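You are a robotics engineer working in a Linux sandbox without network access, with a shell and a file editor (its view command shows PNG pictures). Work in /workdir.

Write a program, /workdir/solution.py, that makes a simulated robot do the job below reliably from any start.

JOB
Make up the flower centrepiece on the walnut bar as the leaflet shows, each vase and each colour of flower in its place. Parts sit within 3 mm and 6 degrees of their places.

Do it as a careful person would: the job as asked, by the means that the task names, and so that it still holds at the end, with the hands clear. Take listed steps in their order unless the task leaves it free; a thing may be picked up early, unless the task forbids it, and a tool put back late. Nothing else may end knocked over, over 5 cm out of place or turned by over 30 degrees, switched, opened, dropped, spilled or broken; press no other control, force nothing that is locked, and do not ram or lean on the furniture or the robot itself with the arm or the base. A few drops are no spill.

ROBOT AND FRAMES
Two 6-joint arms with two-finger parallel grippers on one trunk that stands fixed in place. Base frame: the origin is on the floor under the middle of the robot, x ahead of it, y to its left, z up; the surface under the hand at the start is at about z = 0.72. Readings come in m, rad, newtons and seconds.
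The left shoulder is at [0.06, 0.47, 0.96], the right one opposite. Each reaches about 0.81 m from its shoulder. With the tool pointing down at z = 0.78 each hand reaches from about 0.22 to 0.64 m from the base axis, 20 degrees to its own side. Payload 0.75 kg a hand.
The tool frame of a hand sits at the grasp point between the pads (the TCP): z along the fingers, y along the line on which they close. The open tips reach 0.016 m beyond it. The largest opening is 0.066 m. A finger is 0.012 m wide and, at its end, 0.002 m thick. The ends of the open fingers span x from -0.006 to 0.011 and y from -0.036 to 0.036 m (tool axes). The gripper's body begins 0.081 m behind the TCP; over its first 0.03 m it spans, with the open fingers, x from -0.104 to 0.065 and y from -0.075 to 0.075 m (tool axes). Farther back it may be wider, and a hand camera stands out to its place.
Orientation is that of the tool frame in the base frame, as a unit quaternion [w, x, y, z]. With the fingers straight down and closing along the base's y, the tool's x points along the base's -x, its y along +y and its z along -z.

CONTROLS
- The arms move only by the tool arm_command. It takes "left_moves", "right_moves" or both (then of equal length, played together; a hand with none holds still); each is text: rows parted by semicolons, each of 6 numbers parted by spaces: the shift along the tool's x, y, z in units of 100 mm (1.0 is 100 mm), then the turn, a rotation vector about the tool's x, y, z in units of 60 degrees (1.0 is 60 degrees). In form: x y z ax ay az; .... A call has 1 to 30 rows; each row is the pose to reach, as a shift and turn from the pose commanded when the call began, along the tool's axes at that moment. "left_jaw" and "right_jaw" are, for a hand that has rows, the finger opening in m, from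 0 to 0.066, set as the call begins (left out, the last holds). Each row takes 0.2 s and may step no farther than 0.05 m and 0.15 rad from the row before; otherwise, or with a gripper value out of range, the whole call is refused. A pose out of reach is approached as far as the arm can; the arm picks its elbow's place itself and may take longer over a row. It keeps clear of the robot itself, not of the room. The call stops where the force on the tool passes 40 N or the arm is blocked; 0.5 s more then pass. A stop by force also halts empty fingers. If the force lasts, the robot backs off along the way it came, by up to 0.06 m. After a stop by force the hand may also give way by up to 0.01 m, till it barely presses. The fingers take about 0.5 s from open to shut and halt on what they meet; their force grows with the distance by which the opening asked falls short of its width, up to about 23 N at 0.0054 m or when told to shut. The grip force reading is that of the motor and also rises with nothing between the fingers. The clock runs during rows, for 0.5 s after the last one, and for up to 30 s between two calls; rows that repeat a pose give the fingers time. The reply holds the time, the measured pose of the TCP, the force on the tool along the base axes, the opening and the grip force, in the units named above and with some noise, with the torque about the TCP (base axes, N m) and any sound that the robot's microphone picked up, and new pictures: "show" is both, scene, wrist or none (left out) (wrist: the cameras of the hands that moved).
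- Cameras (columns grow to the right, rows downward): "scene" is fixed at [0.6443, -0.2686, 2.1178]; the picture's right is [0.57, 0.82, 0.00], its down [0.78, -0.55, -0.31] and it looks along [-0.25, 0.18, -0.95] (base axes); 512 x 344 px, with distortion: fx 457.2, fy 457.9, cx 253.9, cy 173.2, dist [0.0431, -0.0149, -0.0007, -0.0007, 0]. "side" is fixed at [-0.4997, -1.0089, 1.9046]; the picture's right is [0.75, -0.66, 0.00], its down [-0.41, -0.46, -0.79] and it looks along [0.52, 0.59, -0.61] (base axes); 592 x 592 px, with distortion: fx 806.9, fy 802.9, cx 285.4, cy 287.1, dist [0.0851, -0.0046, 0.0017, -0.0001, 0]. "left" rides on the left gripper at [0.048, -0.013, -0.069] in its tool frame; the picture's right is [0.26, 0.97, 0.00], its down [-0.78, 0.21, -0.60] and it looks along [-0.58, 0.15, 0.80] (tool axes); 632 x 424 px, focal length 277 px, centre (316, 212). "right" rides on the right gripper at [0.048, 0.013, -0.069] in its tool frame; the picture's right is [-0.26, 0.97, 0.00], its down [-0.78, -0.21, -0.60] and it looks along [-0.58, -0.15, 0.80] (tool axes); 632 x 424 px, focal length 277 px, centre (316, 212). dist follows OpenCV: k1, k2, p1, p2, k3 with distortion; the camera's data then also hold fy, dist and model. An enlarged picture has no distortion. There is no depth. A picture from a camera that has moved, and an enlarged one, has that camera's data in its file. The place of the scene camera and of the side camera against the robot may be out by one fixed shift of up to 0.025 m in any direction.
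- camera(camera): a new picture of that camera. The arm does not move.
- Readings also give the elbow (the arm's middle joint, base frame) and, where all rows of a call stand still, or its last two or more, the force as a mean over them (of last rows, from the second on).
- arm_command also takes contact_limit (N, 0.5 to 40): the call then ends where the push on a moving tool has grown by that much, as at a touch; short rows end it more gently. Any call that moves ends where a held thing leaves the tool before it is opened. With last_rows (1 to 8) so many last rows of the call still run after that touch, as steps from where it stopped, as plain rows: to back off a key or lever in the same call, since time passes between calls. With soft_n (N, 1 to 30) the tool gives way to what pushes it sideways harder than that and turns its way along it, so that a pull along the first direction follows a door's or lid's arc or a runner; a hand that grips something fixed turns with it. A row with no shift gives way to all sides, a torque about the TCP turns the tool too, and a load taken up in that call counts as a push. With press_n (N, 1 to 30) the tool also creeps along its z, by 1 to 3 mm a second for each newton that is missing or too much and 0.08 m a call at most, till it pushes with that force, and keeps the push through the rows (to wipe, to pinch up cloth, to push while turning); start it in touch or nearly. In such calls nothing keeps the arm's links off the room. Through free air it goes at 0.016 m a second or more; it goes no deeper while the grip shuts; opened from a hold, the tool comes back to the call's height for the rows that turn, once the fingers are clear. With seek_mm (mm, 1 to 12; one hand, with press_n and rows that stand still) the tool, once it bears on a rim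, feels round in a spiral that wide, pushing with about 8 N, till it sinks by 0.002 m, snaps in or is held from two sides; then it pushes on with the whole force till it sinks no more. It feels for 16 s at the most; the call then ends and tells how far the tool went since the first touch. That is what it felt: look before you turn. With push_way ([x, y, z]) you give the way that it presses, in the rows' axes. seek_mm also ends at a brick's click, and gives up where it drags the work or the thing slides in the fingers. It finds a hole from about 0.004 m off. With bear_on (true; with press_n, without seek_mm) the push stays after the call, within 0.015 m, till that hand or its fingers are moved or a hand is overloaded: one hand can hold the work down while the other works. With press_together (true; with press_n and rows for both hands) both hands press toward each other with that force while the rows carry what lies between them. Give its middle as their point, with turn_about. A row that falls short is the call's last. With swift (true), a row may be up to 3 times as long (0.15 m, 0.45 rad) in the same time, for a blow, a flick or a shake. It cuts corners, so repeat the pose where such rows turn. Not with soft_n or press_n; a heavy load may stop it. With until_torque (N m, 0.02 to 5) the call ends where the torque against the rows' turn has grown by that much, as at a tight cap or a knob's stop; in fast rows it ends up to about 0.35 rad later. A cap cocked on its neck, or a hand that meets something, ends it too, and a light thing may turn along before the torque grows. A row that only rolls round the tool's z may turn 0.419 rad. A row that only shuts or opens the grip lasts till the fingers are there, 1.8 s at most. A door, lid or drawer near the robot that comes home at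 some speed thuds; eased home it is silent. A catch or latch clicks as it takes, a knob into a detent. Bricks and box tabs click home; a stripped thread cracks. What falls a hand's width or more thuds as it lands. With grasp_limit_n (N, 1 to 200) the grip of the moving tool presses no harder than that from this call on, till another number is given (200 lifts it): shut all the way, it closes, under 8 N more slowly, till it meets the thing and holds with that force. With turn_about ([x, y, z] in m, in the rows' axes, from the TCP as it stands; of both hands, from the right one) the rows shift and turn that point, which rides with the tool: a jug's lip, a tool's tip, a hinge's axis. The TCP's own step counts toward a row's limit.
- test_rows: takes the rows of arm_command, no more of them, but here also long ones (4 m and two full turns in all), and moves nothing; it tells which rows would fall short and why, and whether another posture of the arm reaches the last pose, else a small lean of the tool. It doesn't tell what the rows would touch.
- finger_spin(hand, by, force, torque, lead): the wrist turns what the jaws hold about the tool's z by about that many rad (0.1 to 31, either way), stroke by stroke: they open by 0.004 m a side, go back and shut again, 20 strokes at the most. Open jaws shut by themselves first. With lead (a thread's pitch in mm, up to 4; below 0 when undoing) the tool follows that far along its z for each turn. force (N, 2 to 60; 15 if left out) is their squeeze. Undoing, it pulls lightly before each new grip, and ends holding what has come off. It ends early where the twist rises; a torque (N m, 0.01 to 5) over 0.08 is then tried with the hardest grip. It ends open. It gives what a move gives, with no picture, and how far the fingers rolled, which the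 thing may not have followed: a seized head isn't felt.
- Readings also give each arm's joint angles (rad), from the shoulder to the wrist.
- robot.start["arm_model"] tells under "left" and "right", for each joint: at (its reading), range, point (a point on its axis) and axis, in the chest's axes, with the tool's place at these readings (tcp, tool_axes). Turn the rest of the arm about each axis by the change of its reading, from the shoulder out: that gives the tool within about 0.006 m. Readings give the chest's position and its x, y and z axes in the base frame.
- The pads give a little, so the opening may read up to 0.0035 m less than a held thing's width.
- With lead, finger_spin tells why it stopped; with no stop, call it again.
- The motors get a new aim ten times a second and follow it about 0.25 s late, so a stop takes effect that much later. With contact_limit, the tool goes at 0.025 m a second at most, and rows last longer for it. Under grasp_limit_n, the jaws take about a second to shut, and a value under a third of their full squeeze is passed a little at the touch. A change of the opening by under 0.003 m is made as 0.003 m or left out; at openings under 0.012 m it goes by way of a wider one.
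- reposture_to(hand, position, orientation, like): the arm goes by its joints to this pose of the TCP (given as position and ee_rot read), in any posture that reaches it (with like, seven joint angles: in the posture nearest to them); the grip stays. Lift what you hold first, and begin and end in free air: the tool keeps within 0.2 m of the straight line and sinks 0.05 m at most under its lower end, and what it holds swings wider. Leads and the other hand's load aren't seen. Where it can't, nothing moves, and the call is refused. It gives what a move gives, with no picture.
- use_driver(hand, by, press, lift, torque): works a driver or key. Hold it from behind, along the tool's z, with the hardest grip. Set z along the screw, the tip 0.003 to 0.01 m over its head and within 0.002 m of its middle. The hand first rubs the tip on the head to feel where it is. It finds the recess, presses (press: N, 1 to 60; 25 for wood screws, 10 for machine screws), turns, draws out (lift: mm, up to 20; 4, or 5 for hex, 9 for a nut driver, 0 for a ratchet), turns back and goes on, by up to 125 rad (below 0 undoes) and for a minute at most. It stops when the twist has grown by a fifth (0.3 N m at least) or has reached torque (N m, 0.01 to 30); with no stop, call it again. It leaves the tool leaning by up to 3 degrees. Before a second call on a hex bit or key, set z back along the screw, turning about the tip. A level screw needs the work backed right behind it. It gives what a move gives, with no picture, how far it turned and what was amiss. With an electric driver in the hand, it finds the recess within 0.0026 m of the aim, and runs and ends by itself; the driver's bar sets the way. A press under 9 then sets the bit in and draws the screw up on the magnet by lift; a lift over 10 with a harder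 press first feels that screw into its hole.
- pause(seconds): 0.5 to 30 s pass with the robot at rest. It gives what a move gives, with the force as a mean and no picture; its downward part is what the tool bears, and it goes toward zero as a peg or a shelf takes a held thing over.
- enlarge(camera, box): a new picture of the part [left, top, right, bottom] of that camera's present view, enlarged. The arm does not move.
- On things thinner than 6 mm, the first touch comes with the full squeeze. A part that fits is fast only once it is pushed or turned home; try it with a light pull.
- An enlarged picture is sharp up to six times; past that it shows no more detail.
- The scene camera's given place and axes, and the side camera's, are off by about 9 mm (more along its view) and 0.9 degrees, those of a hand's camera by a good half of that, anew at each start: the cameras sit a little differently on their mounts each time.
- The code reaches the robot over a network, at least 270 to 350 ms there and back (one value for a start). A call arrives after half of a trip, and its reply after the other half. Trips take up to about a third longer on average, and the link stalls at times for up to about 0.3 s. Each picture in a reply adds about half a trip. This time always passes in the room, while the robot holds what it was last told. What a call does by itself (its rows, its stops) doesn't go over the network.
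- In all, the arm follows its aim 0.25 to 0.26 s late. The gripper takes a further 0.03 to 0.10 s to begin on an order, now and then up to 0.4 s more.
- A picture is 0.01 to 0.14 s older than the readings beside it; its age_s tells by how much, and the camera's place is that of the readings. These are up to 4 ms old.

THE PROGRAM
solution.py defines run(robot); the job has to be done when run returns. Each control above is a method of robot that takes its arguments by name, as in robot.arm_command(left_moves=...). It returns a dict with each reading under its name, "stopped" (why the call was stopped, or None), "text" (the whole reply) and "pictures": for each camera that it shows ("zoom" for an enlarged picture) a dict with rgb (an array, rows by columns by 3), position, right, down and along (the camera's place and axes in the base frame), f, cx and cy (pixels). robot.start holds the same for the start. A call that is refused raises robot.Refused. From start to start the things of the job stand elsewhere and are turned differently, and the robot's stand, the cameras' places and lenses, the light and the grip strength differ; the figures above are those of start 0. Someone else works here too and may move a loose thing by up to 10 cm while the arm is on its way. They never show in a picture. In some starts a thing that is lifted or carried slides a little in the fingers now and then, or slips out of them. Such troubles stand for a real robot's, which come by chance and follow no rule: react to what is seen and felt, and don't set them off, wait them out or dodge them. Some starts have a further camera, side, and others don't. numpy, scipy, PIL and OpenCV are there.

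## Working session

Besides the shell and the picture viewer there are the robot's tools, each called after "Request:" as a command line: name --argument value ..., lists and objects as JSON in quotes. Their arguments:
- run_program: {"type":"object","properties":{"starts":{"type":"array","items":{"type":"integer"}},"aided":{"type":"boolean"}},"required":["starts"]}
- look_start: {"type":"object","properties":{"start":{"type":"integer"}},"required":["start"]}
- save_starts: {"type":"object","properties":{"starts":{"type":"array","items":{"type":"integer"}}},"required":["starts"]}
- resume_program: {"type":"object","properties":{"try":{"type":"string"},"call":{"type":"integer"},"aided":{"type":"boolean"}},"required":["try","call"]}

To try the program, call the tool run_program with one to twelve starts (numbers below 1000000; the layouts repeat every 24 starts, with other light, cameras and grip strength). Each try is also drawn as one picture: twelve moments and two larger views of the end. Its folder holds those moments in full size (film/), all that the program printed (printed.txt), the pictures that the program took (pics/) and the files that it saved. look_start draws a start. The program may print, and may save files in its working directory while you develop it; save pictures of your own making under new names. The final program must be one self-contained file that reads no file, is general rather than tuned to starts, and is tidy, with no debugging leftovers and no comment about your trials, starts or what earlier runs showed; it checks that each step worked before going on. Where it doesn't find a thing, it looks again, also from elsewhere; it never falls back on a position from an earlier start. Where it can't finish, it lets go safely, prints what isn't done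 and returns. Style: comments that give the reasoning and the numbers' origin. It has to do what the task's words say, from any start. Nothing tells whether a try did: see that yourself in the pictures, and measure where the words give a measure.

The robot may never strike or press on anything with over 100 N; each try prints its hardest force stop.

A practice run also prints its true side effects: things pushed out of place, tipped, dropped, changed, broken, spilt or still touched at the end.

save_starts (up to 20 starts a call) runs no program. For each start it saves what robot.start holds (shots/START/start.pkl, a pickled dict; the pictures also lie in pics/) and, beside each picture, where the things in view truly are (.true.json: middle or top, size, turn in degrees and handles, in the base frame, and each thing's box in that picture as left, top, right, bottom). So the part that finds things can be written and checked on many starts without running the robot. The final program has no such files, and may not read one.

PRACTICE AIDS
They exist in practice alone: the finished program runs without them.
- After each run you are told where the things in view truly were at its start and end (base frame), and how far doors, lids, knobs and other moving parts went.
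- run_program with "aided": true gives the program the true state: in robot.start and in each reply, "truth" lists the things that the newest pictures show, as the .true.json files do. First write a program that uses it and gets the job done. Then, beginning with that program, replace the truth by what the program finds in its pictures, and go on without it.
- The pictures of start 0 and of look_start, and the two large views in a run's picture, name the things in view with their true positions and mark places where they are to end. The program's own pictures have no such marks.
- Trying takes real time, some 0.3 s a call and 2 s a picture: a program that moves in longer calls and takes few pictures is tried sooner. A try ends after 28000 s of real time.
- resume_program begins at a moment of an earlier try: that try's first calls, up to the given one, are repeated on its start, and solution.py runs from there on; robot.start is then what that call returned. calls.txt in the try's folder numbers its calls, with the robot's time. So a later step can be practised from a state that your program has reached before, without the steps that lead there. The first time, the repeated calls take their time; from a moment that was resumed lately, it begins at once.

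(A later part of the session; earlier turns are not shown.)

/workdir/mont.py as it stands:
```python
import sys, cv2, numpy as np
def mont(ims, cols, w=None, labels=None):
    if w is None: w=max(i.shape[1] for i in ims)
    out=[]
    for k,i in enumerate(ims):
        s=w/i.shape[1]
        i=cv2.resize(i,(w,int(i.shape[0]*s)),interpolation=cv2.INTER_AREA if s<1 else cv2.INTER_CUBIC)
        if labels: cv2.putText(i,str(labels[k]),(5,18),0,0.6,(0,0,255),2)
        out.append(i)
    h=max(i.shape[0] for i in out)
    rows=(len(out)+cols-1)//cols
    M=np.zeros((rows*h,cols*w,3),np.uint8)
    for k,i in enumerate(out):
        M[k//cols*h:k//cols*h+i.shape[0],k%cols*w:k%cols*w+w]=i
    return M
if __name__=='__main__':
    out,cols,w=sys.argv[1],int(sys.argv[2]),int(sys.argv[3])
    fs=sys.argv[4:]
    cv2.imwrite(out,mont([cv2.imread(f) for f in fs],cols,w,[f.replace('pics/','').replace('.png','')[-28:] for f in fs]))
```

```bash
cd /workdir; cat src/j_skills.py
```

```text
# ------------------------------------------------------------------------- taking and placing

NO_SHIFT = np.zeros((1, 3))
EMPTY = 0.0005  # fingers that read less than this have nothing between them, not even a stem


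def around(part):
    """A few points just outside a part, to be kept in sight."""
    return np.vstack([part.foot + h * part.axis + (part.radius + 0.002) * ring(6) @ frame_about(part.axis).T
                      for h in np.linspace(part.sunk + 0.004, part.height + 0.002, 3)])


def level_shifts(most):
    steps = np.arange(-most, most + 0.0001, 0.001)
    return grid(steps, steps, [0])


class Worker(Workplace):
    def find_in_vase(self, views, part):
        """Search the poses that a flower can have with its foot on the bottom of its vase."""
        upright = part.at(self.seat("flower", part.place).foot, UP)

        def possible(flower, shifts):
            ends = flower.foot + np.outer([0, BORE_DEPTH], flower.axis) - upright.foot
            return norm((ends + shifts[:, None])[..., :2]).max(1) < STEM_PLAY + 0.002
        return self.search_tips(views, upright, BORE_DEPTH, 0.18, level_shifts(0.006), possible)

    def locate(self, part, views, group):
        """Measure a part at rest.  Its group shares the error that the scene camera left."""
        found = self.search(views, [group], level_shifts(0.014))
        seen, tip = found[group.index(part)], 0.002 if part.axis[2] == 1 else 0.03
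        if part.kind == "flower" and part.place is not None:
            seen = self.find_in_vase(views, part)
        elif part.kind == "flower":  # from above only its head was seen, and it leans by 3 degrees
            seen, tip = self.search_tips(views, seen, HEART_HEIGHT, 0.075, level_shifts(0.004)), 0.03
        share, seen, _ = self.measure(seen, views, [0.003, 0.003, 0.0007, tip, tip])
        if share < 0.55:
            self.missed.append(part)
            part.lost = True
            raise Setback("the %s is not where it was" % part.kind)
        note("locate", (1000 * (seen.foot - part.foot)).round(1), share)  #DBG
        for known, moved in zip(group, found):
            known.foot = moved.foot
        part.foot, part.axis = seen.foot, seen.axis

    def find_stray(self, part, above, point):
        """Measure a part that has fallen any way round, where a picture from above has its colour."""
        arm = min(self.arms, key=lambda arm: norm(point - arm.shoulder))
        bearing = np.arctan2(*(point - arm.shoulder)[1::-1])
        targets = point + 0.04 * ring(8) + 0.02 * UP
        unknown = [Box(point, np.eye(3), [0.07, 0.07, 0.05])]
        views = [self.watch(arm, targets, bearing + aside, 0.75, unknown) for aside in (-0.65, 0.65)]
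        part = self.fit_stray(part, above, point, views)
        if part and part.mouth and part.axis[2] < 0.7:  # which end is the open one shows only from that end
            view = self.watch(arm, around(part), np.arctan2(part.axis[1], part.axis[0]), 0.4, [part])
            flipped = part.at(part.top, -part.axis)
            facing, away = (part, flipped) if (view.eye - part.middle) @ part.axis > 0 else (flipped, part)
            facing = self.measure(facing, views + [view], [0.003] * 3 + [0.03] * 2).part
            out = ring(32) @ frame_about(facing.axis).T
            mouth = Outline([(facing.top + part.mouth * out, np.cross(facing.axis, out), out, 0, True)])
            score = edge_scores(view, edge_directions(view, 1.0), mouth, True, NO_SHIFT)[0] / 32
            note("NB mouth", score)  #DBG
            part = facing if score > 0.35 else facing.at(facing.top, -facing.axis)
        return part

    def fit_stray(self, part, above, point, views):
        """Try the part in all directions, its coloured middle on the ray from above through the
        point, each time as low on that ray as it can lie."""
        snap("stray", self, part, above, point, views)  #DBG
        flower = part.kind == "flower"
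        height = part.height - HEAD_HEIGHT / 2 if flower else part.height / 2
        ray = np.array([on_level(above, point, z) for z in np.arange(TABLE + 0.14, TABLE, -0.003)])
        under = [thing for thing in self.things() if thing.distance(ray).min() < part.height]
        count = 3000 if flower else 1200  # directions, spread evenly along a spiral
        rises, turns = np.linspace(1, -1, count), 2.39996 * np.arange(count)
        poses = []
        for axis in np.stack([np.cos(turns), np.sin(turns), 0 * turns], 1) * np.sqrt(1 - rises[:, None] ** 2) + np.outer(rises, UP):
            points = ray[:, None] + part_points(part.at(-height * axis, axis))[::2]
            gap = np.minimum(points[..., 2] - TABLE, nearest(under, points) if under else 1.0).min(1)
            for level in np.flatnonzero((gap[:-1] > -0.003) & (gap[1:] <= -0.003)):
                poses.append([part.at(ray[level] - height * axis, axis)])
                poses[-1][0].radius = max(part.radius, 0.004)  # a thicker stem is harder to miss
        if not poses:
            return None
        steps = np.arange(-0.009, 0.0091, 0.003)
        found, = self.search(views + [above], poses, grid(steps, steps, [0, 0.003]), coarse=True)
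        steps = np.arange(-0.0045, 0.0046, 0.0015)
        found = self.search_tips(views, part.at(found.foot, found.axis), height, 0.13, grid(steps, steps, steps))
        seen = self.measure(found, views, [0.003] * 3 + [0.05] * 2)
        note("NB stray", part.kind, seen.part.middle.round(3), seen.part.axis.round(2), seen.share)  #DBG
        return seen.part if seen.share > 0.75 else None

    def take(self, part, grasp, heading):
        """Look at a part from above, measure it again from close by, grip it and lift it clear."""
        arm = grasp.arm
        # A thin stem shows only its bearing, so the first look at it is from another side.
        flower = part.kind == "flower"
        first = self.watch(arm, around(part), heading + flower * np.pi / 2, 0.9)
        self.locate(part, [first], [p for p in self.parts if p is part or p.place is None and part.place is None
                                    and norm(p.foot - part.foot) < 0.13])
        merit, heading = grasp.best_heading(part, grasp.opening, self.things(part))
        note("take", part.kind, grasp.name, np.degrees(heading).round(), merit)  #DBG
        if merit < 0:
            raise Setback("no room for the fingers at the %s" % part.kind)
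        self.come_near(part, grasp, heading)
        self.locate(part, [arm.look()] + [first] * flower, [part])
        self.close_on(part, grasp, heading)
        for rider in self.parts:
            rider.lost |= part.mouth > 0 and not rider.mouth and rider.place is not None and rider.place == part.place
        part.place, part.stray = None, False
        self.set_bar(self.bar)
        tcp, axes = arm.pose()
        arm.glide(tcp + part.way_out(), axes, 0.005, free=not part.sunk)
        part.sunk = 0.0

    def come_near(self, part, grasp, heading):
        tcp, axes = grasp.pose(part.foot, heading, part.axis)
        self.travel(grasp.arm, grasp.arm.solve(tcp - BACK_OFF * axes[:, 2], axes), jaw=grasp.opening)

    def close_on(self, part, grasp, heading):
        arm = grasp.arm
        tcp, axes = grasp.pose(part.foot, heading, part.axis)
        arm.home_in(tcp - 0.8 * BACK_OFF * axes[:, 2], axes, 0.002, tries=3)
        arm.glide(tcp, axes, 0.006)
        arm.home_in(tcp, axes, 0.0012)
        arm.set_jaw(0)
        note("shut", (1000 * (arm.pose()[0] - tcp) @ axes).round(1), arm.width)  #DBG
        arm.grasp = copy.copy(grasp)
        if not max(grasp.thickness - 0.0045, EMPTY) < arm.width < grasp.thickness + 0.003:  # the pads give by 0.0035
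            self.back_off(arm, grasp.opening)
            raise Setback("the fingers did not close on the %s" % part.kind)
        arm.hold(part)
        arm.grasp.foot[1] -= (arm.grasp.foot + grasp.height * arm.grasp.axis)[1]  # the fingers centre it

    @staticmethod
    def back_off(arm, opening):
        arm.set_jaw(opening)
        tcp, axes = arm.pose()
        arm.glide(tcp - BACK_OFF * axes[:, 2], axes)

    def both_views(self, arm, part):
        middle = part.foot + (part.sunk + min((part.height - part.sunk) / 2, 0.04)) * part.axis
        return [arm.look(), self.other(arm).look(middle, 0.14)]

    def check_grip(self, arm, socket=None):
        """Measure how the held part lies in the fingers, with the cameras of both hands and, if a
        socket is near, against the bar.  Tells whether it has slid."""
        views = self.both_views(arm, arm.carried())
        part = arm.carried()
        if arm.width < EMPTY:
            raise Setback("the %s is no longer in the fingers" % part.kind)
        if socket is not None:
            views = self.align(views, socket, part)
        spread = [0.002] * 3 + [0.03] * 2
        seen = self.measure(part, views, spread, WIDE)
        if seen.share < 0.78:  # the pads may have tipped it, a flower's narrow head by much
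            most = 0.3 if part.kind == "flower" else 0.12
            found = self.search_tips(views, part, arm.grasp.height, most, 2 * level_shifts(0.001))
            seen = better(seen, self.measure(found, views, spread))
        if seen.share < 0.72:  # it may have slid between the pads and turned about the line that joins them
            tcp, axes = arm.pose()
            pivot = tcp + axes @ arm.grasp.pads
            turns = [from_rotvec(angle * axes[:, 1]) for angle in sorted(np.arange(-0.9, 0.91, 0.025), key=abs)]
            steps = np.arange(-0.021, 0.0211, 0.001)
            found, = self.search(views, [[part.at(pivot + r @ (part.foot - pivot), r @ part.axis)] for r in turns],
                                 grid(steps, [0], steps) @ axes.T)
            seen = better(seen, self.measure(found, views, spread))
        if seen.share < 0.5:
            raise Setback("the %s cannot be made out in the fingers" % part.kind)
        slid = norm(seen.part.foot - part.foot) > 0.004 or angle_between(seen.part.axis, part.axis) > 0.09
        part.foot, part.axis = seen.part.foot, seen.part.axis
        arm.hold(part)
        return slid

    def bring_over(self, arm, goal, heading, axis=UP):
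        """Hold the part over its goal, with the other hand's camera watching from the side."""
        mouth = goal.foot + goal.sunk * UP
        # The gap allows for a part that has slid down in the fingers on the way.
        self.travel(arm, arm.solve(*arm.grasp.pose(mouth + 0.022 * UP, heading, axis)))
        targets = np.vstack([mouth + h * UP + (goal.radius + 0.003) * ring(6) for h in (0.003, 0.018, 0.03)])
        self.watch(self.other(arm), targets, heading + np.pi / 2, 0.45, arm.grasp.solids(goal, heading))
        if self.check_grip(arm, goal.place):
            raise Replan()

    def let_go(self, arm):
        """Open wider than planned where there is room, and back off."""
        solids = self.things(arm.held) + arm_solids(self.other(arm))
        tcp, axes = arm.pose()
        path = np.array([arm.q] + arm.line(tcp - BACK_OFF * axes[:, 2], axes, 0.02))
        least = min(clearance(arm, path, arm.grasp.release, solids).min() - 0.0005, 0.005)
        widths = np.minimum(arm.grasp.release + np.array([0.012, 0.008, 0.004, 0]), JAW_MAX)
        arm.held = None
        self.back_off(arm, next(width for width in widths if clearance(arm, path, width, solids).min() > least))

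    @staticmethod
    def set_down(arm, level):
        """Lower the held part till its foot bears lightly on that level: 2 mm on is about 0.3 N."""
        drop = arm.carried().foot[2] - level + 0.002
        arm.follow(arm.shifted(arm.grasp.foot, np.linspace(0.2, 1, 5)[:, None] * -drop * UP, (0, 1, 1)), free=False)

    def stand_down(self, arm, goal, heading):
        """Stand the held part on the table."""
        part = arm.held
        self.bring_over(arm, goal, heading)
        arm.glide(*arm.grasp.pose(goal.foot + 0.005 * UP, heading), 0.004)
        arm.home_in(*arm.grasp.pose(goal.foot + 0.005 * UP, heading), 0.002, arm.grasp.foot, 4)
        self.set_down(arm, TABLE)
        note("stood", (1000 * (arm.carried().foot - goal.foot)).round(1), np.degrees(part.axis[:2]).round(1))  #DBG
        self.let_go(arm)
        part.foot[2], part.axis = TABLE, UP

    def insert(self, arm, goal, heading, lean):
        """Put the held vase, cup or tealight into its hole.

        The play is less than the arm's own scatter.  So the part is leant, its low edge is dipped
        into the hole a little short of the far wall and slid against that wall with about 1 N;
        the rim centres it and it drops in.  Only then is it stood upright and lowered.
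        """
        part, grasp = arm.held, arm.grasp
        way = np.sign(lean) * unit((goal.foot - arm.shoulder) * [1, 1, 0])
        axis = unit(UP + abs(lean) * way)
        depth = LOWERED[part.kind]
        self.bring_over(arm, goal, heading, axis)

        def mouth():
            return self.seat(part.kind, goal.place).foot + goal.sunk * UP

        def state(tag):  #DBG
            F = turn(2, arm.q[0])  #DBG
            note(tag, (1000 * (arm.carried().foot - mouth()) @ F).round(1), np.degrees(part.axis @ F)[:2].round(1))  #DBG
        note("insert", part.kind, goal.place, arm.side, lean, arm.q.round(2))  #DBG
        for attempt in range(5):
            arm.glide(*grasp.pose(mouth() + 0.006 * UP - 0.0025 * way, heading, axis), 0.004)
            if self.check_grip(arm, goal.place):
                raise Replan()
            arm.home_in(*grasp.pose(mouth() + 0.005 * UP - 0.0025 * way, heading, axis), [0.001, 0.0005, 0.002],
                        grasp.foot, 14)
            state("home")  #DBG
            down = (mouth()[2] - 0.0065 - arm.carried().foot[2]) * UP
            shifts = [share * down for share in (0.2, 0.4, 0.6, 0.8, 1, 1)]
            shifts += [down + slide * way for slide in np.linspace(0.0006, 0.006, 10)]
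            arm.follow(arm.shifted(grasp.foot, shifts, (0, 1, 1)), free=False)
            state("slid")  #DBG
            if (mouth() - arm.carried().foot)[2] > 0.002:
                if part.kind != "tealight":  # which has play enough to lie down by itself
                    arm.glide(*grasp.pose(mouth() - depth * UP, heading), 0.003, free=False)
                    state("upright")  #DBG
                part.sunk = (mouth() - arm.carried().foot)[2]
                self.check_grip(arm, goal.place)
                state("seen")  #DBG
                off = arm.carried().foot - mouth()
                loose = part.kind == "tealight"
                if (off[2] < -0.4 * depth and norm(off[:2]) < 0.0025 + 0.002 * loose
                        and part.axis[2] > np.cos(0.1 + LEAN["tealight"] * loose)):
                    note("inserted", part.kind, goal.place, attempt)  #DBG
                    return
            self.draw_out(arm, mouth()[2])
        raise Setback("the %s would not go in" % part.kind)

    def plant(self, arm, goal, heading):
        """Lower the held flower into its vase till its foot hangs 1 mm over the bottom."""
        part, grasp = arm.held, arm.grasp
        self.bring_over(arm, goal, heading)
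        # Were it to lean toward a pad, it would follow that pad and roll off it round the rim.
        way = turn(2, heading)[:, 0]
        axis = unit(UP + FLOWER_LEAN * np.sign(way @ goal.axis) * way)

        def bottom():
            return self.seat("flower", goal.place).foot

        def state(tag):  #DBG
            note(tag, (1000 * (arm.carried().foot - bottom()) @ self.bar.axes).round(1), np.degrees(part.axis @ self.bar.axes)[:2].round(1))  #DBG
        note("insert", part.kind, goal.place, arm.side, 0, arm.q.round(2))  #DBG
        arm.glide(*grasp.pose(bottom() + (BORE_DEPTH + 0.008) * UP, heading), 0.004)
        if self.check_grip(arm, goal.place):
            raise Replan()
        arm.home_in(*grasp.pose(bottom() + (BORE_DEPTH + 0.006) * UP, heading), 0.0015, grasp.foot, 6)
        part.sunk = BORE_DEPTH - 0.006
        for _ in range(5):
            arm.glide(*grasp.pose(bottom() + 0.006 * UP + 0.05 * axis * [1, 1, 0], heading, axis), 0.005)
            self.check_grip(arm, goal.place)
            state("lowered")  #DBG
            off, lean = arm.carried().foot - bottom(), part.axis * [1, 1, 0]
            if norm(off[:2]) > 0.007 or off[2] > 0.02:
                self.draw_out(arm, bottom()[2] + BORE_DEPTH)
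                raise Setback("the stem missed the vase")
            # The wrist does not set the lean to better than 0.01, so the foot is placed to suit it.
            if abs(norm(lean) - FLOWER_LEAN) < 0.011:
                tcp, axes = arm.pose()
                shift = min(STEM_AT_RIM - BORE_DEPTH * norm(lean), 0.002) * unit(lean) + 0.001 * UP - off
                if arm.home_in(tcp + shift, axes, 0.0007, grasp.foot, 16):
                    break
        state("home")  #DBG
        note("inserted", part.kind, goal.place, 0)  #DBG

    @staticmethod
    def draw_out(arm, level):
        """Raise the held part along its axis till its foot is clear over that level."""
        part = arm.carried()
        tcp, axes = arm.pose()
        part.sunk = 0.0
        arm.glide(tcp + max(level + 0.008 - part.foot[2], 0.002) * part.axis, axes, 0.004, free=False)

    def judge(self, part, views, most_tilt):
        """Measure a part that was left at its place, and note whether it sits as it should.

        Tells whether it could be made out.
        """
        views = self.align(views, part.place, part)
        goal = self.seat(part.kind, part.place)
        part.sunk, spread = goal.sunk, [0.002, 0.002, 0.002, 0.05, 0.05]
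        if part.kind == "flower":
            seen = self.measure(self.find_in_vase(views, part), views, [0.002, 0.002, 0.0007, 0.05, 0.05])
        else:
            seen = self.measure(part.at(goal.foot, UP), views, spread)
            if seen.share < 0.7:  # it may have caught on the rim
                rises = grid([0], [0], np.arange(0, goal.sunk + 0.001, 0.001))
                found = self.search_tips(views, part.at(goal.foot, UP), 0, 0.24, rises)
                seen = better(seen, self.measure(found, views, spread))
        off, tilt = seen.part.foot - goal.foot, angle_between(seen.part.axis, UP)
        clear = seen.share > 0.6 and seen.doubt < 0.018 and norm(off[:2]) < STEM_PLAY + 0.002
        note("END" if clear else "unclear", part.kind, part.place, (1000 * off @ self.bar.axes).round(1), np.degrees(seen.part.axis @ self.bar.axes)[:2].round(1), seen.share)  #DBG
        if clear:
            part.seated = abs(off[2]) < 0.0025 and norm(off[:2]) < 0.003 and tilt < np.radians(most_tilt)
            now = goal if part.seated and part.kind != "flower" else seen.part
            part.foot, part.axis = now.foot, now.axis
        return clear

    def inspect(self, parts, most_tilt):
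        """Judge placed parts with both hands' cameras, from the front left and the front right.

        The hands stay where they are as long as all looks well from there.  A part that cannot be
        made out from three pairs of places is taken to be lost.
        """
        ahead, in_position = self.bar.place[2] + np.pi / 2, False
        for index in sorted({part.place for part in parts}, key=lambda index: (index < 7, index)):
            here = [part for part in parts if part.place == index]
            middle = self.bar.socket(index) + (max(part.top[2] for part in here) - BAR_TOP) / 2 * UP
            for stance in [None] * in_position + [(0.7, 0.55), (0.5, 0.35), (0.95, 0.75)]:
                if stance:
                    for arm in self.arms:
                        self.watch(arm, np.vstack([around(part) for part in here]), ahead - stance[0] * arm.out, stance[1])
                views = [arm.look(middle, 2 * (middle[2] - BAR_TOP) + 0.08) for arm in self.arms]
                here = [part for part in here if not (self.judge(part, views, most_tilt) and (part.seated or stance))]
                if not here:
                    break
            in_position = True
            for part in here:
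                note("NB gone", part.kind, part.place)  #DBG
                part.seated, part.lost = False, True

    def hand_over(self, giver, spot, heading, grasp):
        """Pass the held flower to the other hand, in the air."""
        part, taker = giver.held, grasp.arm
        self.travel(giver, giver.solve(*giver.grasp.pose(spot, heading)))
        self.watch(taker, around(giver.carried()), heading + np.pi / 2, 0.35)
        if self.check_grip(giver):
            raise Replan()
        giver.home_in(*giver.grasp.pose(spot, heading), 0.004, tries=2)
        merit, heading = grasp.best_heading(giver.carried(), grasp.opening,
                                            self.things(part) + giver.grasp.solids(part, heading))
        note("hand over", merit, grasp.name, giver.grasp.name)  #DBG
        if merit < 0:
            raise Setback("no room to take the flower over")
        self.come_near(part, grasp, heading)
        if self.check_grip(giver):
            raise Replan()
        self.close_on(part, grasp, heading)
        self.let_go(giver)
```

```bash
cd /workdir; cat src/k_job.py
```

```text
# ------------------------------------------------------------------------------------- the job

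# The tilt in degrees at which a part is set anew.  The job allows 6, but a flower's foot creeps, so
# that its tilt grows by a twentieth in 100 s.
FRESH_TILT, LAST_TILTS = 4.4, (5.2, 5.2, 5.4, 5.4, 5.6, 5.6, 6.0)
# Beyond this distance from the shoulder, few grips can still reach a socket.
EASY_REACH, MOST_PULL = 0.71, 0.042
MOST_SETBACKS = 12  # at one step
NAMES = {"tall": "tall vase", "short": "short vase", "cup": "candle cup", "flower": "{} flower"}
Option = collections.namedtuple("Option", "merit grasp heading lean")


class Job(Worker):
    def __init__(self, robot):
        super().__init__(robot)
        self.table = None  # an outline within which there surely is table
        self.blame = collections.Counter()  # for the part at hand: what has been tried in vain
        self.trying, self.upset, self.bar_at_first = None, False, None

    def prepare(self):
        for arm in self.arms:
            arm.settle_at(arm.parked())
        bar = spot_bar(self.camera.look())
        if bar is None:
            raise Setback("the bar is not to be seen")
        calibration = Calibration(self.arms, bar)
        self.bar = calibration.from_above()
        self.camera.calibrate(self.bar)
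        self.survey()
        # Now that the obstacles are known, add the low and rolled postures that the work will need.
        sockets = np.array([self.bar.socket(index) + 0.003 * UP for index in range(len(SOCKETS))])
        for arm in self.arms:
            bearing = np.arctan2(*(self.bar.top - arm.shoulder)[1::-1])
            for aside, slope in ((-1.4, 0.8), (-0.9, 0.35), (0, 0.35), (0.9, 0.35), (1.4, 0.8)):
                view = self.watch(arm, sockets, bearing + aside * arm.out, slope)
                calibration.add(view, self.hidden_from(view, self.bar))
            self.park(arm)
        self.bar = calibration.settle()
        self.bar_at_first = self.bar.top
        self.camera.calibrate(self.bar)
        # The table's edges are not known, but it surely lies between the things that stand on it.
        corners = [self.bar.top + self.bar.axes @ (BAR_HALF * [x, y, 0]) for x in (-1, 1) for y in (-1, 1)]
        feet = [part.foot + part.radius * out for part in self.parts for out in ring(8)]
        self.table = cv2.convexHull(np.array(corners + feet, np.float32)[:, :2].copy())

    def holder(self):
        return next((arm for arm in self.arms if arm.held), None)

    def find_bar(self):
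        """Check from above that the bar is where it was; if it is not, look for it all over."""
        for anywhere in (False, True):
            bar = spot_bar(self.camera.look(), self.bar.filled) if anywhere else self.bar
            if bar:
                self.set_bar(bar)
                view = self.camera.look(bar.top, 0.34)
                sight = Sight(lambda x: (view, bar.moved(x)), range(3), self.hidden_from(view, bar))
                agreed, shown, x, _ = fit_near_or_far([sight], firm([0.005, 0.005, 0.02]))
                note("find_bar" if not anywhere else "NB bar moved", agreed, shown, (1000 * x).round(1))  #DBG
                if agreed > 0.6 * shown:
                    if anywhere or norm(x * [1, 1, 0.15]) > 0.002:  # else the hands' measurement is better
                        self.set_bar(bar.moved(x))
                    return
        raise Setback("the bar is not to be seen")

    def survey(self):
        """Look at the table from above with both arms out of the way."""
        self.park(*self.arms)
        self.find_bar()
        held = [arm.held for arm in self.arms]
        lost = [part for part in self.parts if part.lost and part not in held]
        known = [part for part in self.parts if part not in lost and (part.place is not None or part.stray or part in held)]
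        loose = [part.top for part in self.parts if part not in known]
        for points in [loose] * bool(loose) + [None]:
            view = self.camera.overview(self.bar, points)
            self.block = spot_block(view, self.bar) or self.block
            self.leaflet = self.leaflet or spot_leaflet(view, self.bar)
            self.parts = known + self.upright_in(view, known)
            if not missing(self.parts):
                break
        self.set_bar(self.bar)
        note("survey", points is None, len(self.parts), dict(collections.Counter(p.colour or p.kind for p in self.parts if p.place is None)))  #DBG
        self.view = view  #DBG
        if missing(self.parts) and self.table is not None and not self.holder():
            for kind, colour in missing(self.parts):
                self.hunt(Part(kind, UP, colour=colour), view, [p for p in lost if (p.kind, p.colour) == (kind, colour)])
            self.park(*self.arms)

    def upright_in(self, view, known):
        """The further parts that stand in a picture, but for those that a hand has twice not found."""
        return [part for part in spot_parts(view, self.bar, self.block, self.leaflet, known)
                if sum(norm(other.top - part.top) < 0.008 for other in self.missed) < 2]

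    def hunt(self, part, overview, lost):
        """Look for a part that does not stand on the table: in its place if it was last known there,
        then wherever its colour shows, from above and at last in pictures of the hands."""
        note("NB hunt", part.kind, part.colour)  #DBG
        for kind, colour, index in self.to_do():
            seat = self.seat(kind, index)
            if (kind, colour) == (part.kind, part.colour) and any(norm((seat.foot - p.foot)[:2]) < 0.025 for p in lost):
                seat.colour = colour
                self.parts.append(seat)
                self.inspect([seat], FRESH_TILT)
                if not seat.lost:
                    return
                self.parts.remove(seat)
        for view in itertools.chain([overview], self.sweep() if self.setbacks > 1 else []):
            self.parts += self.upright_in(view, self.parts)
            if (part.kind, part.colour) not in missing(self.parts):
                return
            for point in spot_strays(view, part, self.bar, self.things())[:3]:
                found = self.find_stray(part, view, point)
                if found:
                    found.stray = True
                    self.parts.append(found)
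                    return
        for part in lost:
            if part.place is not None and norm(part.foot - self.seat(part.kind, part.place).foot) < 0.006:
                print("The %s at socket %d cannot be made out, nor is it anywhere else." % (part.kind, part.place + 1))
                part.lost, part.seated = False, True
                self.parts.append(part)

    def sweep(self):
        """Pictures of the whole table, piece by piece, by the hands' cameras."""
        for aside in (0.36, 0.12, -0.12, -0.36):
            arm = self.arms[int(aside < 0)]
            middle = np.array([self.bar.top[0] - 0.03, self.bar.top[1] + aside, TABLE])
            yield self.watch(arm, middle + 0.17 * ring(8), 0.0, 1.0)

    def draw_bar_near(self):
        """If the far sockets are at the end of the arms' reach, pull the bar nearer by the wall
        before its middle cup socket, but by well under the 0.05 that things may be moved."""
        bar, way = self.bar, -self.bar.axes[:, 1]
        far = max(min(norm((bar.socket(index) - arm.shoulder)[:2]) for arm in self.arms) for index in range(7))
        pull = min((far - EASY_REACH) / 0.8, MOST_PULL - norm(bar.top - self.bar_at_first))
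        front = bar.top + grid(np.linspace(-1, 1, 40), [-1], [-1]) * BAR_HALF @ bar.axes.T
        while pull > 0 and nearest(self.things(bar), front + pull * way).min() < 0.018:
            pull -= 0.002
        if pull < 0.015:
            return
        ways = []
        for arm, pitch in itertools.product(self.arms, np.radians([20, 30, 40, 50])):
            axes = tool_axes(bar.place[2] + np.pi * (arm.out < 0), pitch)
            tips = bar.top + 0.0547 * way - 0.009 * UP + 0.007 * unit(axes[:, 2] * [1, 1, 0])
            tcp = tips - axes @ [FINGER_MIDDLE, 0, FINGER_TIP]
            q = np.array([arm.solve(tcp + shift, axes) for shift in (0, 0.03 * UP, pull * way / 2, pull * way)])
            if clearance(arm, q, 0.03, self.things(bar)).min() > 0.003:
                ways.append((min(arm.room(q).min(), 0.2) - 0.3 * pitch, arm, tcp, axes))
        _, arm, tcp, axes = max(ways, key=lambda w: w[0], default=(0, None, None, None))
        if arm is None or arm.room(arm.solve(tcp, axes)) < 0:
            return
        self.travel(arm, arm.solve(tcp + 0.03 * UP, axes), jaw=0.03)
        self.align([arm.look()], 8, None)
        tcp = tcp + self.bar.top - bar.top
        arm.glide(tcp, axes, 0.005)
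        arm.home_in(tcp, axes, 0.0015)
        arm.set_jaw(0)
        note("NB pull", arm.side, pull, arm.width, (1000 * (arm.pose()[0] - tcp)).round(1))  #DBG
        # The soft arm lags behind its aim, but with a long lead the bar would stick and then jump.
        # The hand lifts a little, and twists against the turn that the waist's giving way brings.
        for lead in (0, 0.007, 0.013) * (0.007 < arm.width < 0.018):
            miss = tcp + pull * way - arm.pose()[0]
            note("pulling", (1000 * miss).round(1), arm.width)  #DBG
            if miss @ way > 0.004:
                aside = np.clip(miss @ bar.axes[:, 0], -lead, lead) * bar.axes[:, 0]
                arm.glide(tcp + (pull + lead) * way + aside + 0.005 * UP, turn(2, -0.1 * arm.out) @ axes, 0.003, free=False)
        arm.follow([arm.q], free=False)
        arm.set_jaw(0.03)
        self.set_bar(self.bar.moved(np.r_[(arm.pose()[0] - tcp)[:2], 0]))
        arm.glide(arm.pose()[0] + 0.03 * UP, axes)
        self.survey()
        note("NB pulled", (1000 * (self.bar.place - bar.place)).round(1))  #DBG
        if norm(self.bar.top - bar.top) < pull - 0.012:
            raise Setback("the bar has not come along")

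    def options(self, part, grasps, leaving, *without):
        """The ways of taking a part, or of leaving it there, the best first."""
        holder = self.holder()
        if holder and part is holder.held:
            return [Option(1.0, grasp, None, 0.0) for grasp in grasps if grasp is holder.grasp]
        solids = self.things(part, holder and holder.held, *without)
        lean, planting = 0.0, leaving and part.place is not None and part.kind == "flower"
        if leaving and part.place is not None:
            lean, depth = LEAN[part.kind], LOWERED[part.kind]
            part = part.at(part.foot + (part.sunk - depth) * UP, part.axis)
            part.sunk = depth
        found = []
        for grasp in grasps:
            # Leaning inward needs less reach, but the part drops in less surely.
            for sign, worth in ((1, 1.0), (-1, 0.6))[:1 + bool(lean)]:
                merit, heading = grasp.best_heading(part, grasp.release if leaving else grasp.opening, solids,
                                                    sign * lean, self.bar.place[2] + np.pi / 2 if planting else None)
                if merit > 0:
                    worth *= grasp.worth * 0.75 ** self.blame[grasp.name]
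                    if planting:  # pads that leave a stem often flick it, and from above a head hides its stem
                        worth *= 0.55 if grasp.by_stem else 0.7 if grasp.pitch < 30 else 1.0
                    found.append(Option(worth * merit, grasp, heading, sign * lean))
                if merit > 0.6:
                    break
        return sorted(found, key=lambda option: -option.merit)

    def grasps(self, kind):
        """The grasps to be had at once: the one that a hand has on the part, or else all."""
        holder = self.holder()
        return [holder.grasp] if holder else [grasp for arm in self.arms for grasp in grasps_for(arm, kind)]

    def pair_up(self, parts, leavings):
        """The best part to take with a grasp that also suits one of the ways of leaving it."""
        best = (0, None, None, None)
        for leaving in leavings:
            for part in parts:
                if leaving.merit > best[0] + 0.03:
                    for taking in self.options(part, [leaving.grasp], False):
                        merit = min(leaving.merit, taking.merit + 0.1)
                        if merit > best[0]:
                            best = (merit, part, taking, leaving)
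        return best

    def free_spots(self, part):
        """Places on the table that both arms reach, the roomiest and nearest first."""
        spots = grid(*workplace(self.bar, 0.01), [TABLE])
        spots = spots[[cv2.pointPolygonTest(self.table, tuple(spot[:2]), True) > 0.004 for spot in spots]]
        room = nearest(self.things(), spots + 0.008 * UP) - part.radius
        far = np.max([norm((spots - arm.shoulder)[:, :2]) for arm in self.arms], 0)
        merit = np.where(room > 0.012, np.minimum(room, 0.045) - 0.3 * far, -np.inf)
        while merit.max() > -np.inf:
            spot = spots[merit.argmax()]
            yield Part(part.kind, spot)
            merit[norm(spots - spot) < 0.025] = -np.inf

    def by_table(self, parts, leavings):
        """A first leg to a place on the table from where one of the leavings can be reached."""
        best = (0, None, None, None, None)
        for spot in itertools.islice(self.free_spots(parts[0]), 8):
            second = self.pair_up([spot], leavings)[0]
            if second > best[0]:
                first = self.pair_up(parts, self.options(spot, self.grasps(spot.kind), True))
                if min(first[0], second) > best[0]:
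                    best = (min(first[0], second),) + first[1:] + (spot,)
            if best[0] > 0.8 * min(leavings[0].merit, 0.8):
                break
        return best

    def meeting(self, giving, taking):
        """Where between the arms, and with which heading of the giver, a flower is best passed."""
        best, solids = (0, None, None), self.things(giving.arm.held)
        for spot in grid([0.36, 0.44, 0.29], [0], [0.80, 0.86]):
            flower = Part("flower", spot)
            if nearest(solids, part_points(flower)).min() > 0.025:
                merit, heading = giving.best_heading(flower, giving.release, solids)
                if merit > best[0]:
                    giver = giving.solids(flower, heading)
                    merit = min(merit, taking.best_heading(flower, taking.opening, solids + giver)[0])
                    best = max(best, (merit, spot, heading), key=lambda m: m[0])
            if best[0] > 0.6:
                break
        return best

    def by_hand(self, parts, leavings):
        """A first grasp on a flower, from which the other hand can take it for one of the leavings."""
        pairs = [(min(leaving.merit, taking.merit + 0.1), part, taking, leaving)
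                 for part in parts for taking in self.options(part, self.grasps("flower"), False)
                 for leaving in leavings if taking.grasp.arm is not leaving.grasp.arm
                 and abs(taking.grasp.height - leaving.grasp.height) > 0.025]
        best, met = (0, None, None, None, None, None), {}
        for merit, part, taking, leaving in sorted(pairs, key=lambda p: -p[0]):
            key = taking.grasp.name, leaving.grasp.name
            if merit > best[0] + 0.05 and key not in met and len(met) < 16:
                met[key], spot, heading = self.meeting(taking.grasp, leaving.grasp)
                if met[key] > 0 and min(merit, met[key] + 0.1) > best[0]:
                    best = (min(merit, met[key] + 0.1), part, taking, leaving, spot, heading)
        return best

    def advance(self, kind, colour, index):
        """One move toward filling that socket: take a part, pass it on, or put it in."""
        snap("advance", self, kind, colour, index)  #DBG
        goal, holder = self.seat(kind, index), self.holder()
        alike = [part for part in self.parts if (part.kind, part.colour) == (kind, colour)]
        askew = [part for part in alike if part.place == index]
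        parts = [holder.held] if holder else askew or [part for part in alike if part.place is None]
        if not parts:
            raise Setback("no %s is to be seen" % kind)
        leavings = self.options(goal, [grasp for arm in self.arms for grasp in grasps_for(arm, kind)], True, *askew)
        direct = self.pair_up(parts, self.options(goal, [holder.grasp], True) if holder else leavings)
        relay = (0,)
        if leavings and direct[0] < 0.6 * leavings[0].merit:
            relay = (self.by_hand if kind == "flower" else self.by_table)(parts, leavings)
        plan = direct if direct[0] >= 0.7 ** (1 + self.blame["relay"]) * relay[0] else relay
        merit, part, taking, leaving = plan[:4]
        note("=== plan", kind, colour, index, "held" if holder else "free", leavings and leavings[0].merit, "direct", direct[0], "relay", relay[0])  #DBG
        if merit == 0:
            raise Setback("no way to bring a %s to socket %d" % (kind, index))
        self.trying = taking.grasp.name
        if not holder:
            self.take(part, taking.grasp, taking.heading)
        elif plan is direct:
            self.put_in(holder, goal, leaving)
        else:
            if kind == "flower":
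                self.hand_over(holder, *plan[4:], leaving.grasp)
            else:
                self.stand_down(holder, plan[4], leaving.heading)
            self.blame["relay"] += 1

    def put_in(self, arm, goal, leaving):
        part = arm.held
        if part.kind == "flower":
            self.plant(arm, goal, leaving.heading)
        else:
            self.insert(arm, goal, leaving.heading, leaving.lean)
        self.let_go(arm)
        part.place, part.sunk = goal.place, goal.sunk
        self.set_bar(self.bar)
        # A flower that keeps leaning is left so for now; the review comes back to it.
        most_tilt = FRESH_TILT + 0.2 * self.blame["askew"] ** 2
        if not self.judge(part, self.both_views(arm, goal), most_tilt):
            self.inspect([part], most_tilt)
        if not part.seated:
            self.blame["askew"] += 1
            raise Setback("the %s does not sit right" % part.kind)

    def to_do(self):
        done = [(part.kind, part.place) for part in self.parts if part.seated]
        return [(kind, colour, index) for kind, colour, places in STEPS for index in places if (kind, index) not in done]

    def recover(self):
        """After a setback: note a part that has left the fingers, and open them."""
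        for arm in self.arms:
            if arm.held and arm.width < EMPTY:
                note("NB lost", arm.held.kind, arm.carried().foot.round(3), arm.width)  #DBG
                arm.carried().lost = not self.other(arm).held
                arm.held = None
                arm.set_jaw(arm.grasp.opening)

    def persist(self, action, done):
        """Repeat an action until done() says so, or raise the setback that is one too many."""
        self.blame.clear()
        self.setbacks, self.upset = 0, False
        for _ in range(80):
            try:
                if self.upset:
                    self.recover()
                self.trying = None
                action()
                self.upset = False
                if done():
                    return
            except Replan:
                note("REPLAN")  #DBG
                self.upset = False
            except (Setback, self.robot.Refused) as setback:
                note("SETBACK", setback)  #DBG
                self.blame[self.trying] += 1
                self.setbacks, self.upset = self.setbacks + 1, True
                if self.setbacks > MOST_SETBACKS:
                    raise
        raise Setback("a part keeps sliding in the fingers")

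    def fill(self, step):
        if self.upset and self.setbacks % 5 == 0 and self.holder():  # start afresh with a new grip
            self.put_aside(self.holder())
        if self.upset or not self.holder():
            self.survey()
        if step in self.to_do():
            self.advance(*step)

    def review(self, most_tilt, kinds):
        """Look the work over.  A flower or tealight in its place vouches for what is under it."""
        self.survey()
        self.inspect([part for part in self.parts if part.kind in kinds and part.seated], most_tilt)
        doubtful = [part.place for part in self.parts if part.lost]
        self.inspect([part for part in self.parts if part.mouth and part.place in doubtful], most_tilt)

    def work(self):
        self.persist(self.prepare, lambda: True)
        dump(self)  #DBG
        self.persist(self.draw_bar_near, lambda: True)
        for count, most_tilt in enumerate(LAST_TILTS):
            while self.to_do():
                step = self.to_do()[0]
                self.persist(lambda: self.fill(step), lambda: step not in self.to_do())
            note("NB inspect")  #DBG
            self.persist(lambda: self.review(most_tilt, ("flower", "tealight")), lambda: True)
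            if not self.to_do():
                break

    def leave(self):
        """Stand down what is still held, as well as that goes, and take the hands away."""
        for arm in self.arms:
            for action in (self.recover, lambda: self.put_aside(arm), lambda: self.park(arm)):
                try:
                    action()
                except (Setback, self.robot.Refused) as setback:
                    print("While leaving:", setback)

    def put_aside(self, arm):
        """Put the held part on a free place of the table; a flower is laid on its side."""
        if arm.held:
            for spot in itertools.islice(self.free_spots(arm.held), 8):
                if spot.kind == "flower":  # it then rests on its foot and on the rim of its head
                    axis = unit(unit((arm.shoulder - spot.foot) * [1, 1, 0]) + 0.16 * UP)
                    spot = spot.at(spot.foot + 0.003 * UP - 0.08 * axis * [1, 1, 0], axis)
                if nearest(self.things(arm.held), part_points(spot)).min() < 0.008:
                    continue
                for option in self.options(spot, [arm.grasp], True):
                    self.travel(arm, arm.solve(*arm.grasp.pose(spot.foot + 0.02 * UP, option.heading, spot.axis)))
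                    arm.glide(*arm.grasp.pose(spot.foot, option.heading, spot.axis), 0.004, free=False)
                    arm.carried().lost = True
                    return self.let_go(arm)


def run(robot):
    job = Job(robot)
    try:
        job.work()
    except (Setback, robot.Refused) as setback:
        print("Given up:", setback)
    job.leave()
    left = ["%s %d" % (NAMES.get(kind, kind).format(colour), index + 1) for kind, colour, index in job.to_do()]
    print("Not done (part, socket): " + ", ".join(left) if left else "The centrepiece is made up.")
```

```bash
cd /workdir; cat harness.py; cat dev.py; cat ex/sum.py; ls runs/027_start44 runs/027_start44/pics | head -40; tail -5 runs/027_start44/calls.txt; tail -c 1500 runs/027_start44/notes.txt
```

```text
# ---- development harness (not part of the final program) ----
import pickle as _pk, time as _tm, traceback as _tb
np.set_printoptions(precision=4, suppress=True, linewidth=200)
_S = {'n': 0, 'f': None, 't': 0, 'pics': {}, 'snaps': None}
def note(*a):
    s = '[%d %.0fs] ' % (_S['n'], _S['t']) + ' '.join(('%.4f' % x if isinstance(x, float) else str(x)) for x in a)
    if _S['f']: _S['f'].write(s + '\n'); _S['f'].flush()
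    else: print(s)
def _pack(r):
    d = dict(r); d['pictures'] = {c: dict(p, rgb=cv2.imencode('.png', np.asarray(p['rgb']), [cv2.IMWRITE_PNG_COMPRESSION, 1])[1]) for c, p in (r.get('pictures') or {}).items()}
    return d
class _Logged:
    def __init__(s, robot):
        s.r = robot; s.start = robot.start; s.Refused = robot.Refused; s.f = open('log.pkl', 'wb'); _pk.dump(('start', {}, _pack(s.start)), s.f)
    def __getattr__(s, name):
        def call(**k):
            _S['n'] += 1
            try: r = getattr(s.r, name)(**k)
            except s.Refused as e:
                _pk.dump((name, k, {'refused': str(e)}), s.f); s.f.flush(); note('REFUSED', name, e); raise
            _S['pics'].update({id(p['rgb']): (_S['n'], c, p['rgb'].shape) for c, p in (r.get('pictures') or {}).items()})
            _S['t'] = r.get('time', _S['t']); _pk.dump((name, k, _pack(r)), s.f); s.f.flush(); return r
        return call
_run = run
def run(robot):
    _S['f'] = open('notes.txt', 'w'); _S['snaps'] = open('snaps.pkl', 'wb'); t0 = _tm.time()
    try: _run(_Logged(robot))
    except Exception:
        note(_tb.format_exc()); print('CRASH', _tb.format_exc()[-300:])
    if 'truth' in robot.start:
        T = robot.camera(camera='scene')['truth']; b = [t for t in T if 'bar' in t['name']]
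        if b:
            B = Bar(*b[0]['centre'][:2], np.radians(b[0]['yaw'])); o = []
            for t in T:
                if t is not b[0]:
                    c = np.array(t['centre']); d = [norm((c - B.socket(i))[:2]) for i in range(10)]; i = int(np.argmin(d))
                    if 'chrys' in t['name'] or d[i] > .003 or t['tilt'] > 2: o.append('%s%d:%.0f/%d' % (t['name'][:2], i, 1000 * d[i], t['tilt']))
            note('TRUTH', len(T), ' '.join(sorted(o)))
    note('END real %.0f s cpu %.0f s' % (_tm.time() - t0, _tm.process_time()))
def dump(job):
    v = job.view; d = dict(v.__dict__, smooth=None, rgb=np.clip(v.rgb, 0, 255).astype(np.uint8))
    _pk.dump((d, job.bar.place, [a.calibration for a in job.arms], job.camera.correction), open('ov.pkl', 'wb'))
import io as _io
class _Out(_pk.Pickler):
    def persistent_id(s, o):
        if isinstance(o, type) and globals().get(o.__name__) is o and o.__module__ not in ('builtins',) and not o.__module__.startswith(('scipy', 'numpy')): return ('cls', o.__name__)
        if isinstance(o, _Logged): return ('robot',)
        if isinstance(o, np.ndarray) and o.ndim == 3 and o.size > 50000:
            k = _S['pics'].get(id(o))
            return ('img',) + (k[:2] if k and o.dtype == np.uint8 else (None, None))
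class _In(_pk.Unpickler):
    robot = None; images = None
    def persistent_load(s, k):
        if k[0] == 'cls': return globals()[k[1]]
        if k[0] == 'robot': return s.robot
        return s.images(*k[1:]) if s.images and k[1] is not None else np.zeros((424, 632, 3), np.uint8)
def snap(tag, *a):
    if not _S['snaps']: return
    b = _io.BytesIO(); _Out(b).dump(a); _pk.dump((_S['n'], tag, b.getvalue()), _S['snaps']); _S['snaps'].flush()
def unsnap(b, robot=None, images=None):
    u = _In(_io.BytesIO(b)); u.robot, u.images = robot, images; return u.load()
"""offline helpers: S=code() current sources; log(run); replay(run, upto)"""
import glob,pickle,cv2,numpy as np,types,sys,os
from mont import mont
def code(path=None,extra=None):
    src=open(path).read() if path else ''.join(open(f).read() for f in sorted(glob.glob('/workdir/src/[a-y]_*.py')))+(open(extra).read() if extra else '')+open('/workdir/harness.py').read()
    m=types.ModuleType('sol'); sys.modules['sol']=m; open('/tmp/sol_%d.py'%os.getpid(),'w').write(src); exec(compile(src,'/tmp/sol_%d.py'%os.getpid(),'exec'),m.__dict__); return m
def rundir(r): return sorted(glob.glob(f'/workdir/runs/*{r}'))[-1]
def log(r):
    out=[]; f=open(rundir(r)+'/log.pkl','rb')
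    while True:
        try: out.append(pickle.load(f))
        except Exception: return out
def unpack(r):
    d=dict(r); d['pictures']={c:dict(p,rgb=cv2.imdecode(p['rgb'],1)) for c,p in r.get('pictures',{}).items()}; return d
class Halt(BaseException): pass
class Replay:
    class Refused(Exception): pass
    def __init__(s,L,S,upto=10**9): s.L=L; s.i=0; s.start=unpack(L[0][2]); s.upto=upto; s.S=S
    def __getattr__(s,name):
        def call(**k):
            if s.i>=s.upto or s.i+1>=len(s.L): raise Halt()
            s.i+=1; n,a,r=s.L[s.i]; s.S._S['n']=s.i
            if n!=name: print('DIVERGED at',s.i,n,name); raise Halt()
            if 'refused' in r: raise s.Refused(r['refused'])
            return unpack(r)
        return call
def save(ims,cols,w=None,f='/workdir/v/m.png',labels=None):
    cv2.imwrite(f,mont([np.ascontiguousarray(np.clip(i,0,255).astype(np.uint8)[:,:,::-1]) for i in ims],cols,w,labels))
def draw(sight,x,im=None,k=1):
    view,thing=sight.model(x); im=cv2.resize(view.rgb,None,fx=k,fy=k,interpolation=cv2.INTER_CUBIC) if im is None else im
    px=view.project(thing.outline(view.eye).points); good=np.zeros(len(px),bool); good[np.where(sight.used)[0][abs(sight.misses(x))<1]]=True
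    for p,g in zip(px[sight.shown],good[sight.shown]): cv2.circle(im,tuple(np.round((p+.5)*k-.5).astype(int)),max(1,k//2+(k>3)*int(view.focal[0]>400)),(0,255,0) if g else (255,0,255),-1)
    return im
def snaps(r):
    out=[]; f=open(rundir(r)+'/snaps.pkl','rb')
    while True:
        try: out.append(pickle.load(f))
        except Exception: return out
def restore(S,L,b):
    a=S.unsnap(b,None,lambda n,c:cv2.imdecode(L[n][2]['pictures'][c]['rgb'],1))
    for p in a[0].parts+[x for x in a if isinstance(x,S.Part)]:
        p.radius,p.height,p.mouth,p.chamfer=S.SHAPES[p.kind]; p.__dict__.setdefault('seated',p.place is not None); p.__dict__.setdefault('lost',False); p.__dict__.setdefault('stray',False)
    for x in a:
        for v in (x if isinstance(x,list) else [x]):
            if isinstance(v,S.View): v.smooth=cv2.GaussianBlur(v.rgb.astype(np.float32),(0,0),.7)
    return a
def sub(f,a,b,n=1):
    s=open('/workdir/'+f).read(); assert s.count(a)==n or n==0 and a in s,(f,s.count(a),a); open('/workdir/'+f,'w').write(s.replace(a,b))
def crops(S,part,views,Z,size=(600,460),raw=False):
    sights,x=S._S['last'][:2]; ims=[]
    for i,v in enumerate(views):
        k=4; im=cv2.resize(v.rgb,None,fx=k,fy=k,interpolation=cv2.INTER_CUBIC)
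        if not raw:
            for sg in sights[i::len(views)]: im=draw(sg,x,im,k)
        c=v.project(part.foot+part.axis*(part.height+part.sunk)/2)*k; h=Z*v.scale(part.middle)*k/2; g=size[1]/2/h
        im=cv2.warpAffine(im,np.array([[g,0,size[0]/2-g*c[0]],[0,g,size[1]/2-g*c[1]]]),size,flags=cv2.INTER_AREA)
        ims.append(im[::-1,::-1] if v.axes[2,1]>0 else im)
    return ims
import sys,glob,re,math
for d in sorted(glob.glob('/workdir/runs/%s*'%sys.argv[1])):
    o=[]; t=open(d+'/notes.txt').read().splitlines()
    for l in t:
        m=re.match(r'\[(\d+) (\d+)s\] (.*)',l)
        if not m: continue
        n,x=m[1],m[3]; w=x.split()
        if w[0]=='inserted': o.append('%s%s'%(w[1][:2],w[2])+('x%d@%s'%(int(w[3])+1,n) if w[3]!='0' else ''))
        elif w[0]=='stood': o.append('>')
        elif w[0]=='hand': o.append('H')
        elif w[0]=='REPLAN': o.append('R@'+n)
        elif w[0]=='NB': o.append('<%s@%s>'%(x[3:90],n))
        elif w[0]=='SETBACK': o.append('{%s@%s}'%(x[8:70],n))
        elif w[0]=='TRUTH': o.append('\n   '+x)
        elif w[0]=='Traceback': o.append('CRASH '+t[-3][:80])
        elif w[0]=='END' and w[1]!='real':
            v=[float(f) for f in re.findall(r'-?\d+\.\d*',x)]; tilt=math.hypot(v[3],v[4])
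            if w[1]=='flower': o.append('%.1fd'%tilt)
            if max(abs(v[0]),abs(v[1]),abs(v[2]))>1.8+1.2*(w[1]=='flower') or tilt>2.5+3*(w[1]=='flower') or v[5]<.6: o.append('(%s@%s)'%(' '.join('%g'%round(f,1) for f in v),n))
        elif w[0]=='END': o.append('| %ss sim, %s real'%(m[2],w[2]))
    print(d.split('_')[-1],' '.join(o).replace('the flower does not sit right','X').replace('{the ','{')[:int(sys.argv[2]) if len(sys.argv)>2 else 1500]); [print(x) for x in o if 'TRUTH' in x and len(' '.join(o))>1500]
runs/027_start44:
calls.txt
film
film.png
log.pkl
notes.txt
ov.pkl
pics
printed.txt
snaps.pkl
solution.py

runs/027_start44/pics:
000_left.json
000_left.png
000_right.json
000_right.png
000_scene.json
000_scene.png
000_side.json
000_side.png
003_scene.json
003_scene.png
006_left.json
006_left.png
009_left.json
009_left.png
011_left.json
011_left.png
014_left.json
014_left.png
016_left.json
016_left.png
019_left.json
019_left.png
022_left.json
022_left.png
024_left.json
024_left.png
027_left.json
122 299.6 s arm_command
123 299.9 s enlarge
124 300.4 s camera
125 301.0 s enlarge
126 302.4 s enlarge
s] way left 0.7800 0.0198
[92 233s] measure tall [[149, 164]] [ 0.3 -0.1 -0.1 -4.  -1.5] 0.91 0.004
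[92 233s] locate [ 0.5 -0.  -0.1] 0.9085
[96 240s] shut [-0.4  0.6  0.2] 0.0246
[97 241s] === plan tall None 1 held 1.0717 direct 1.0691 relay 0
[97 241s] way left 0.9600 0.0061
[98 249s] way right 0.7800 0.0253
[98 249s] watch right 0.3998 0.2600 [-23.3456  28.    ]
[104 262s] align 223 228 [-0.4  0.2 -0.3] [[-0.3, -0.1, -0.1], [0.4, 0.0, -0.4]]
[104 262s] measure tall [[118, 129], [91, 99]] [-0.3  1.   1.1 11.5  3.4] 0.92 0.002
[104 262s] insert tall 1 left 0.1100 [-0.76  0.79  1.01  0.    1.19  0.  ]
[108 267s] align 211 216 [ 0.2  0.  -0.1] [[-0.2, -0.0, -0.2], [0.2, 0.0, -0.3]]
[108 267s] measure tall [[120, 128], [90, 97]] [ 0.4  0.  -0.2 -1.4 -0.3] 0.93 0.002
[109 269s] home [-3.3 -0.4  6. ] [6.4 0. ]
[110 273s] slid [ 1.4 -0.1 -7.4] [ 6.8 -0. ]
[111 275s] upright [  0.5   0.  -13.1] [-0.   0.1]
[114 278s] align 190 215 [ 0.2  0.1 -0.2] [[-0.1, -0.1, -0.1], [0.0, 0.0, -0.3]]
[114 278s] measure tall [[95, 103], [63, 66]] [ -0.2   0.3  -0.5   9.4 -18.1] 0.93 0.003
[114 278s] seen [ -1.    0.2 -13.6] [ 1.1 -0.3]
[114 278s] inserted tall 1 0
[119 285s] align 240 249 [-0.1 -0.1  0.4] [[0.1, 0.0, -0.2], [-0.0, -0.0, -0.3]]
[119 285s] measure tall [[121, 133], [90, 100]] [-0.3  0.5 -0.5 -0.4  1.8] 0.91 0.003
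[119 285s] END tall 1 [-0.4 -0.3 -0.5] [-0.1 -0. ] 0.9056
[119 285s] way left 0.7800 0.0213
[120 292s] way right 0.7800 0.0277
[123 300s] find_bar 543 545 [ 0.1 -0.3  0.3]
```

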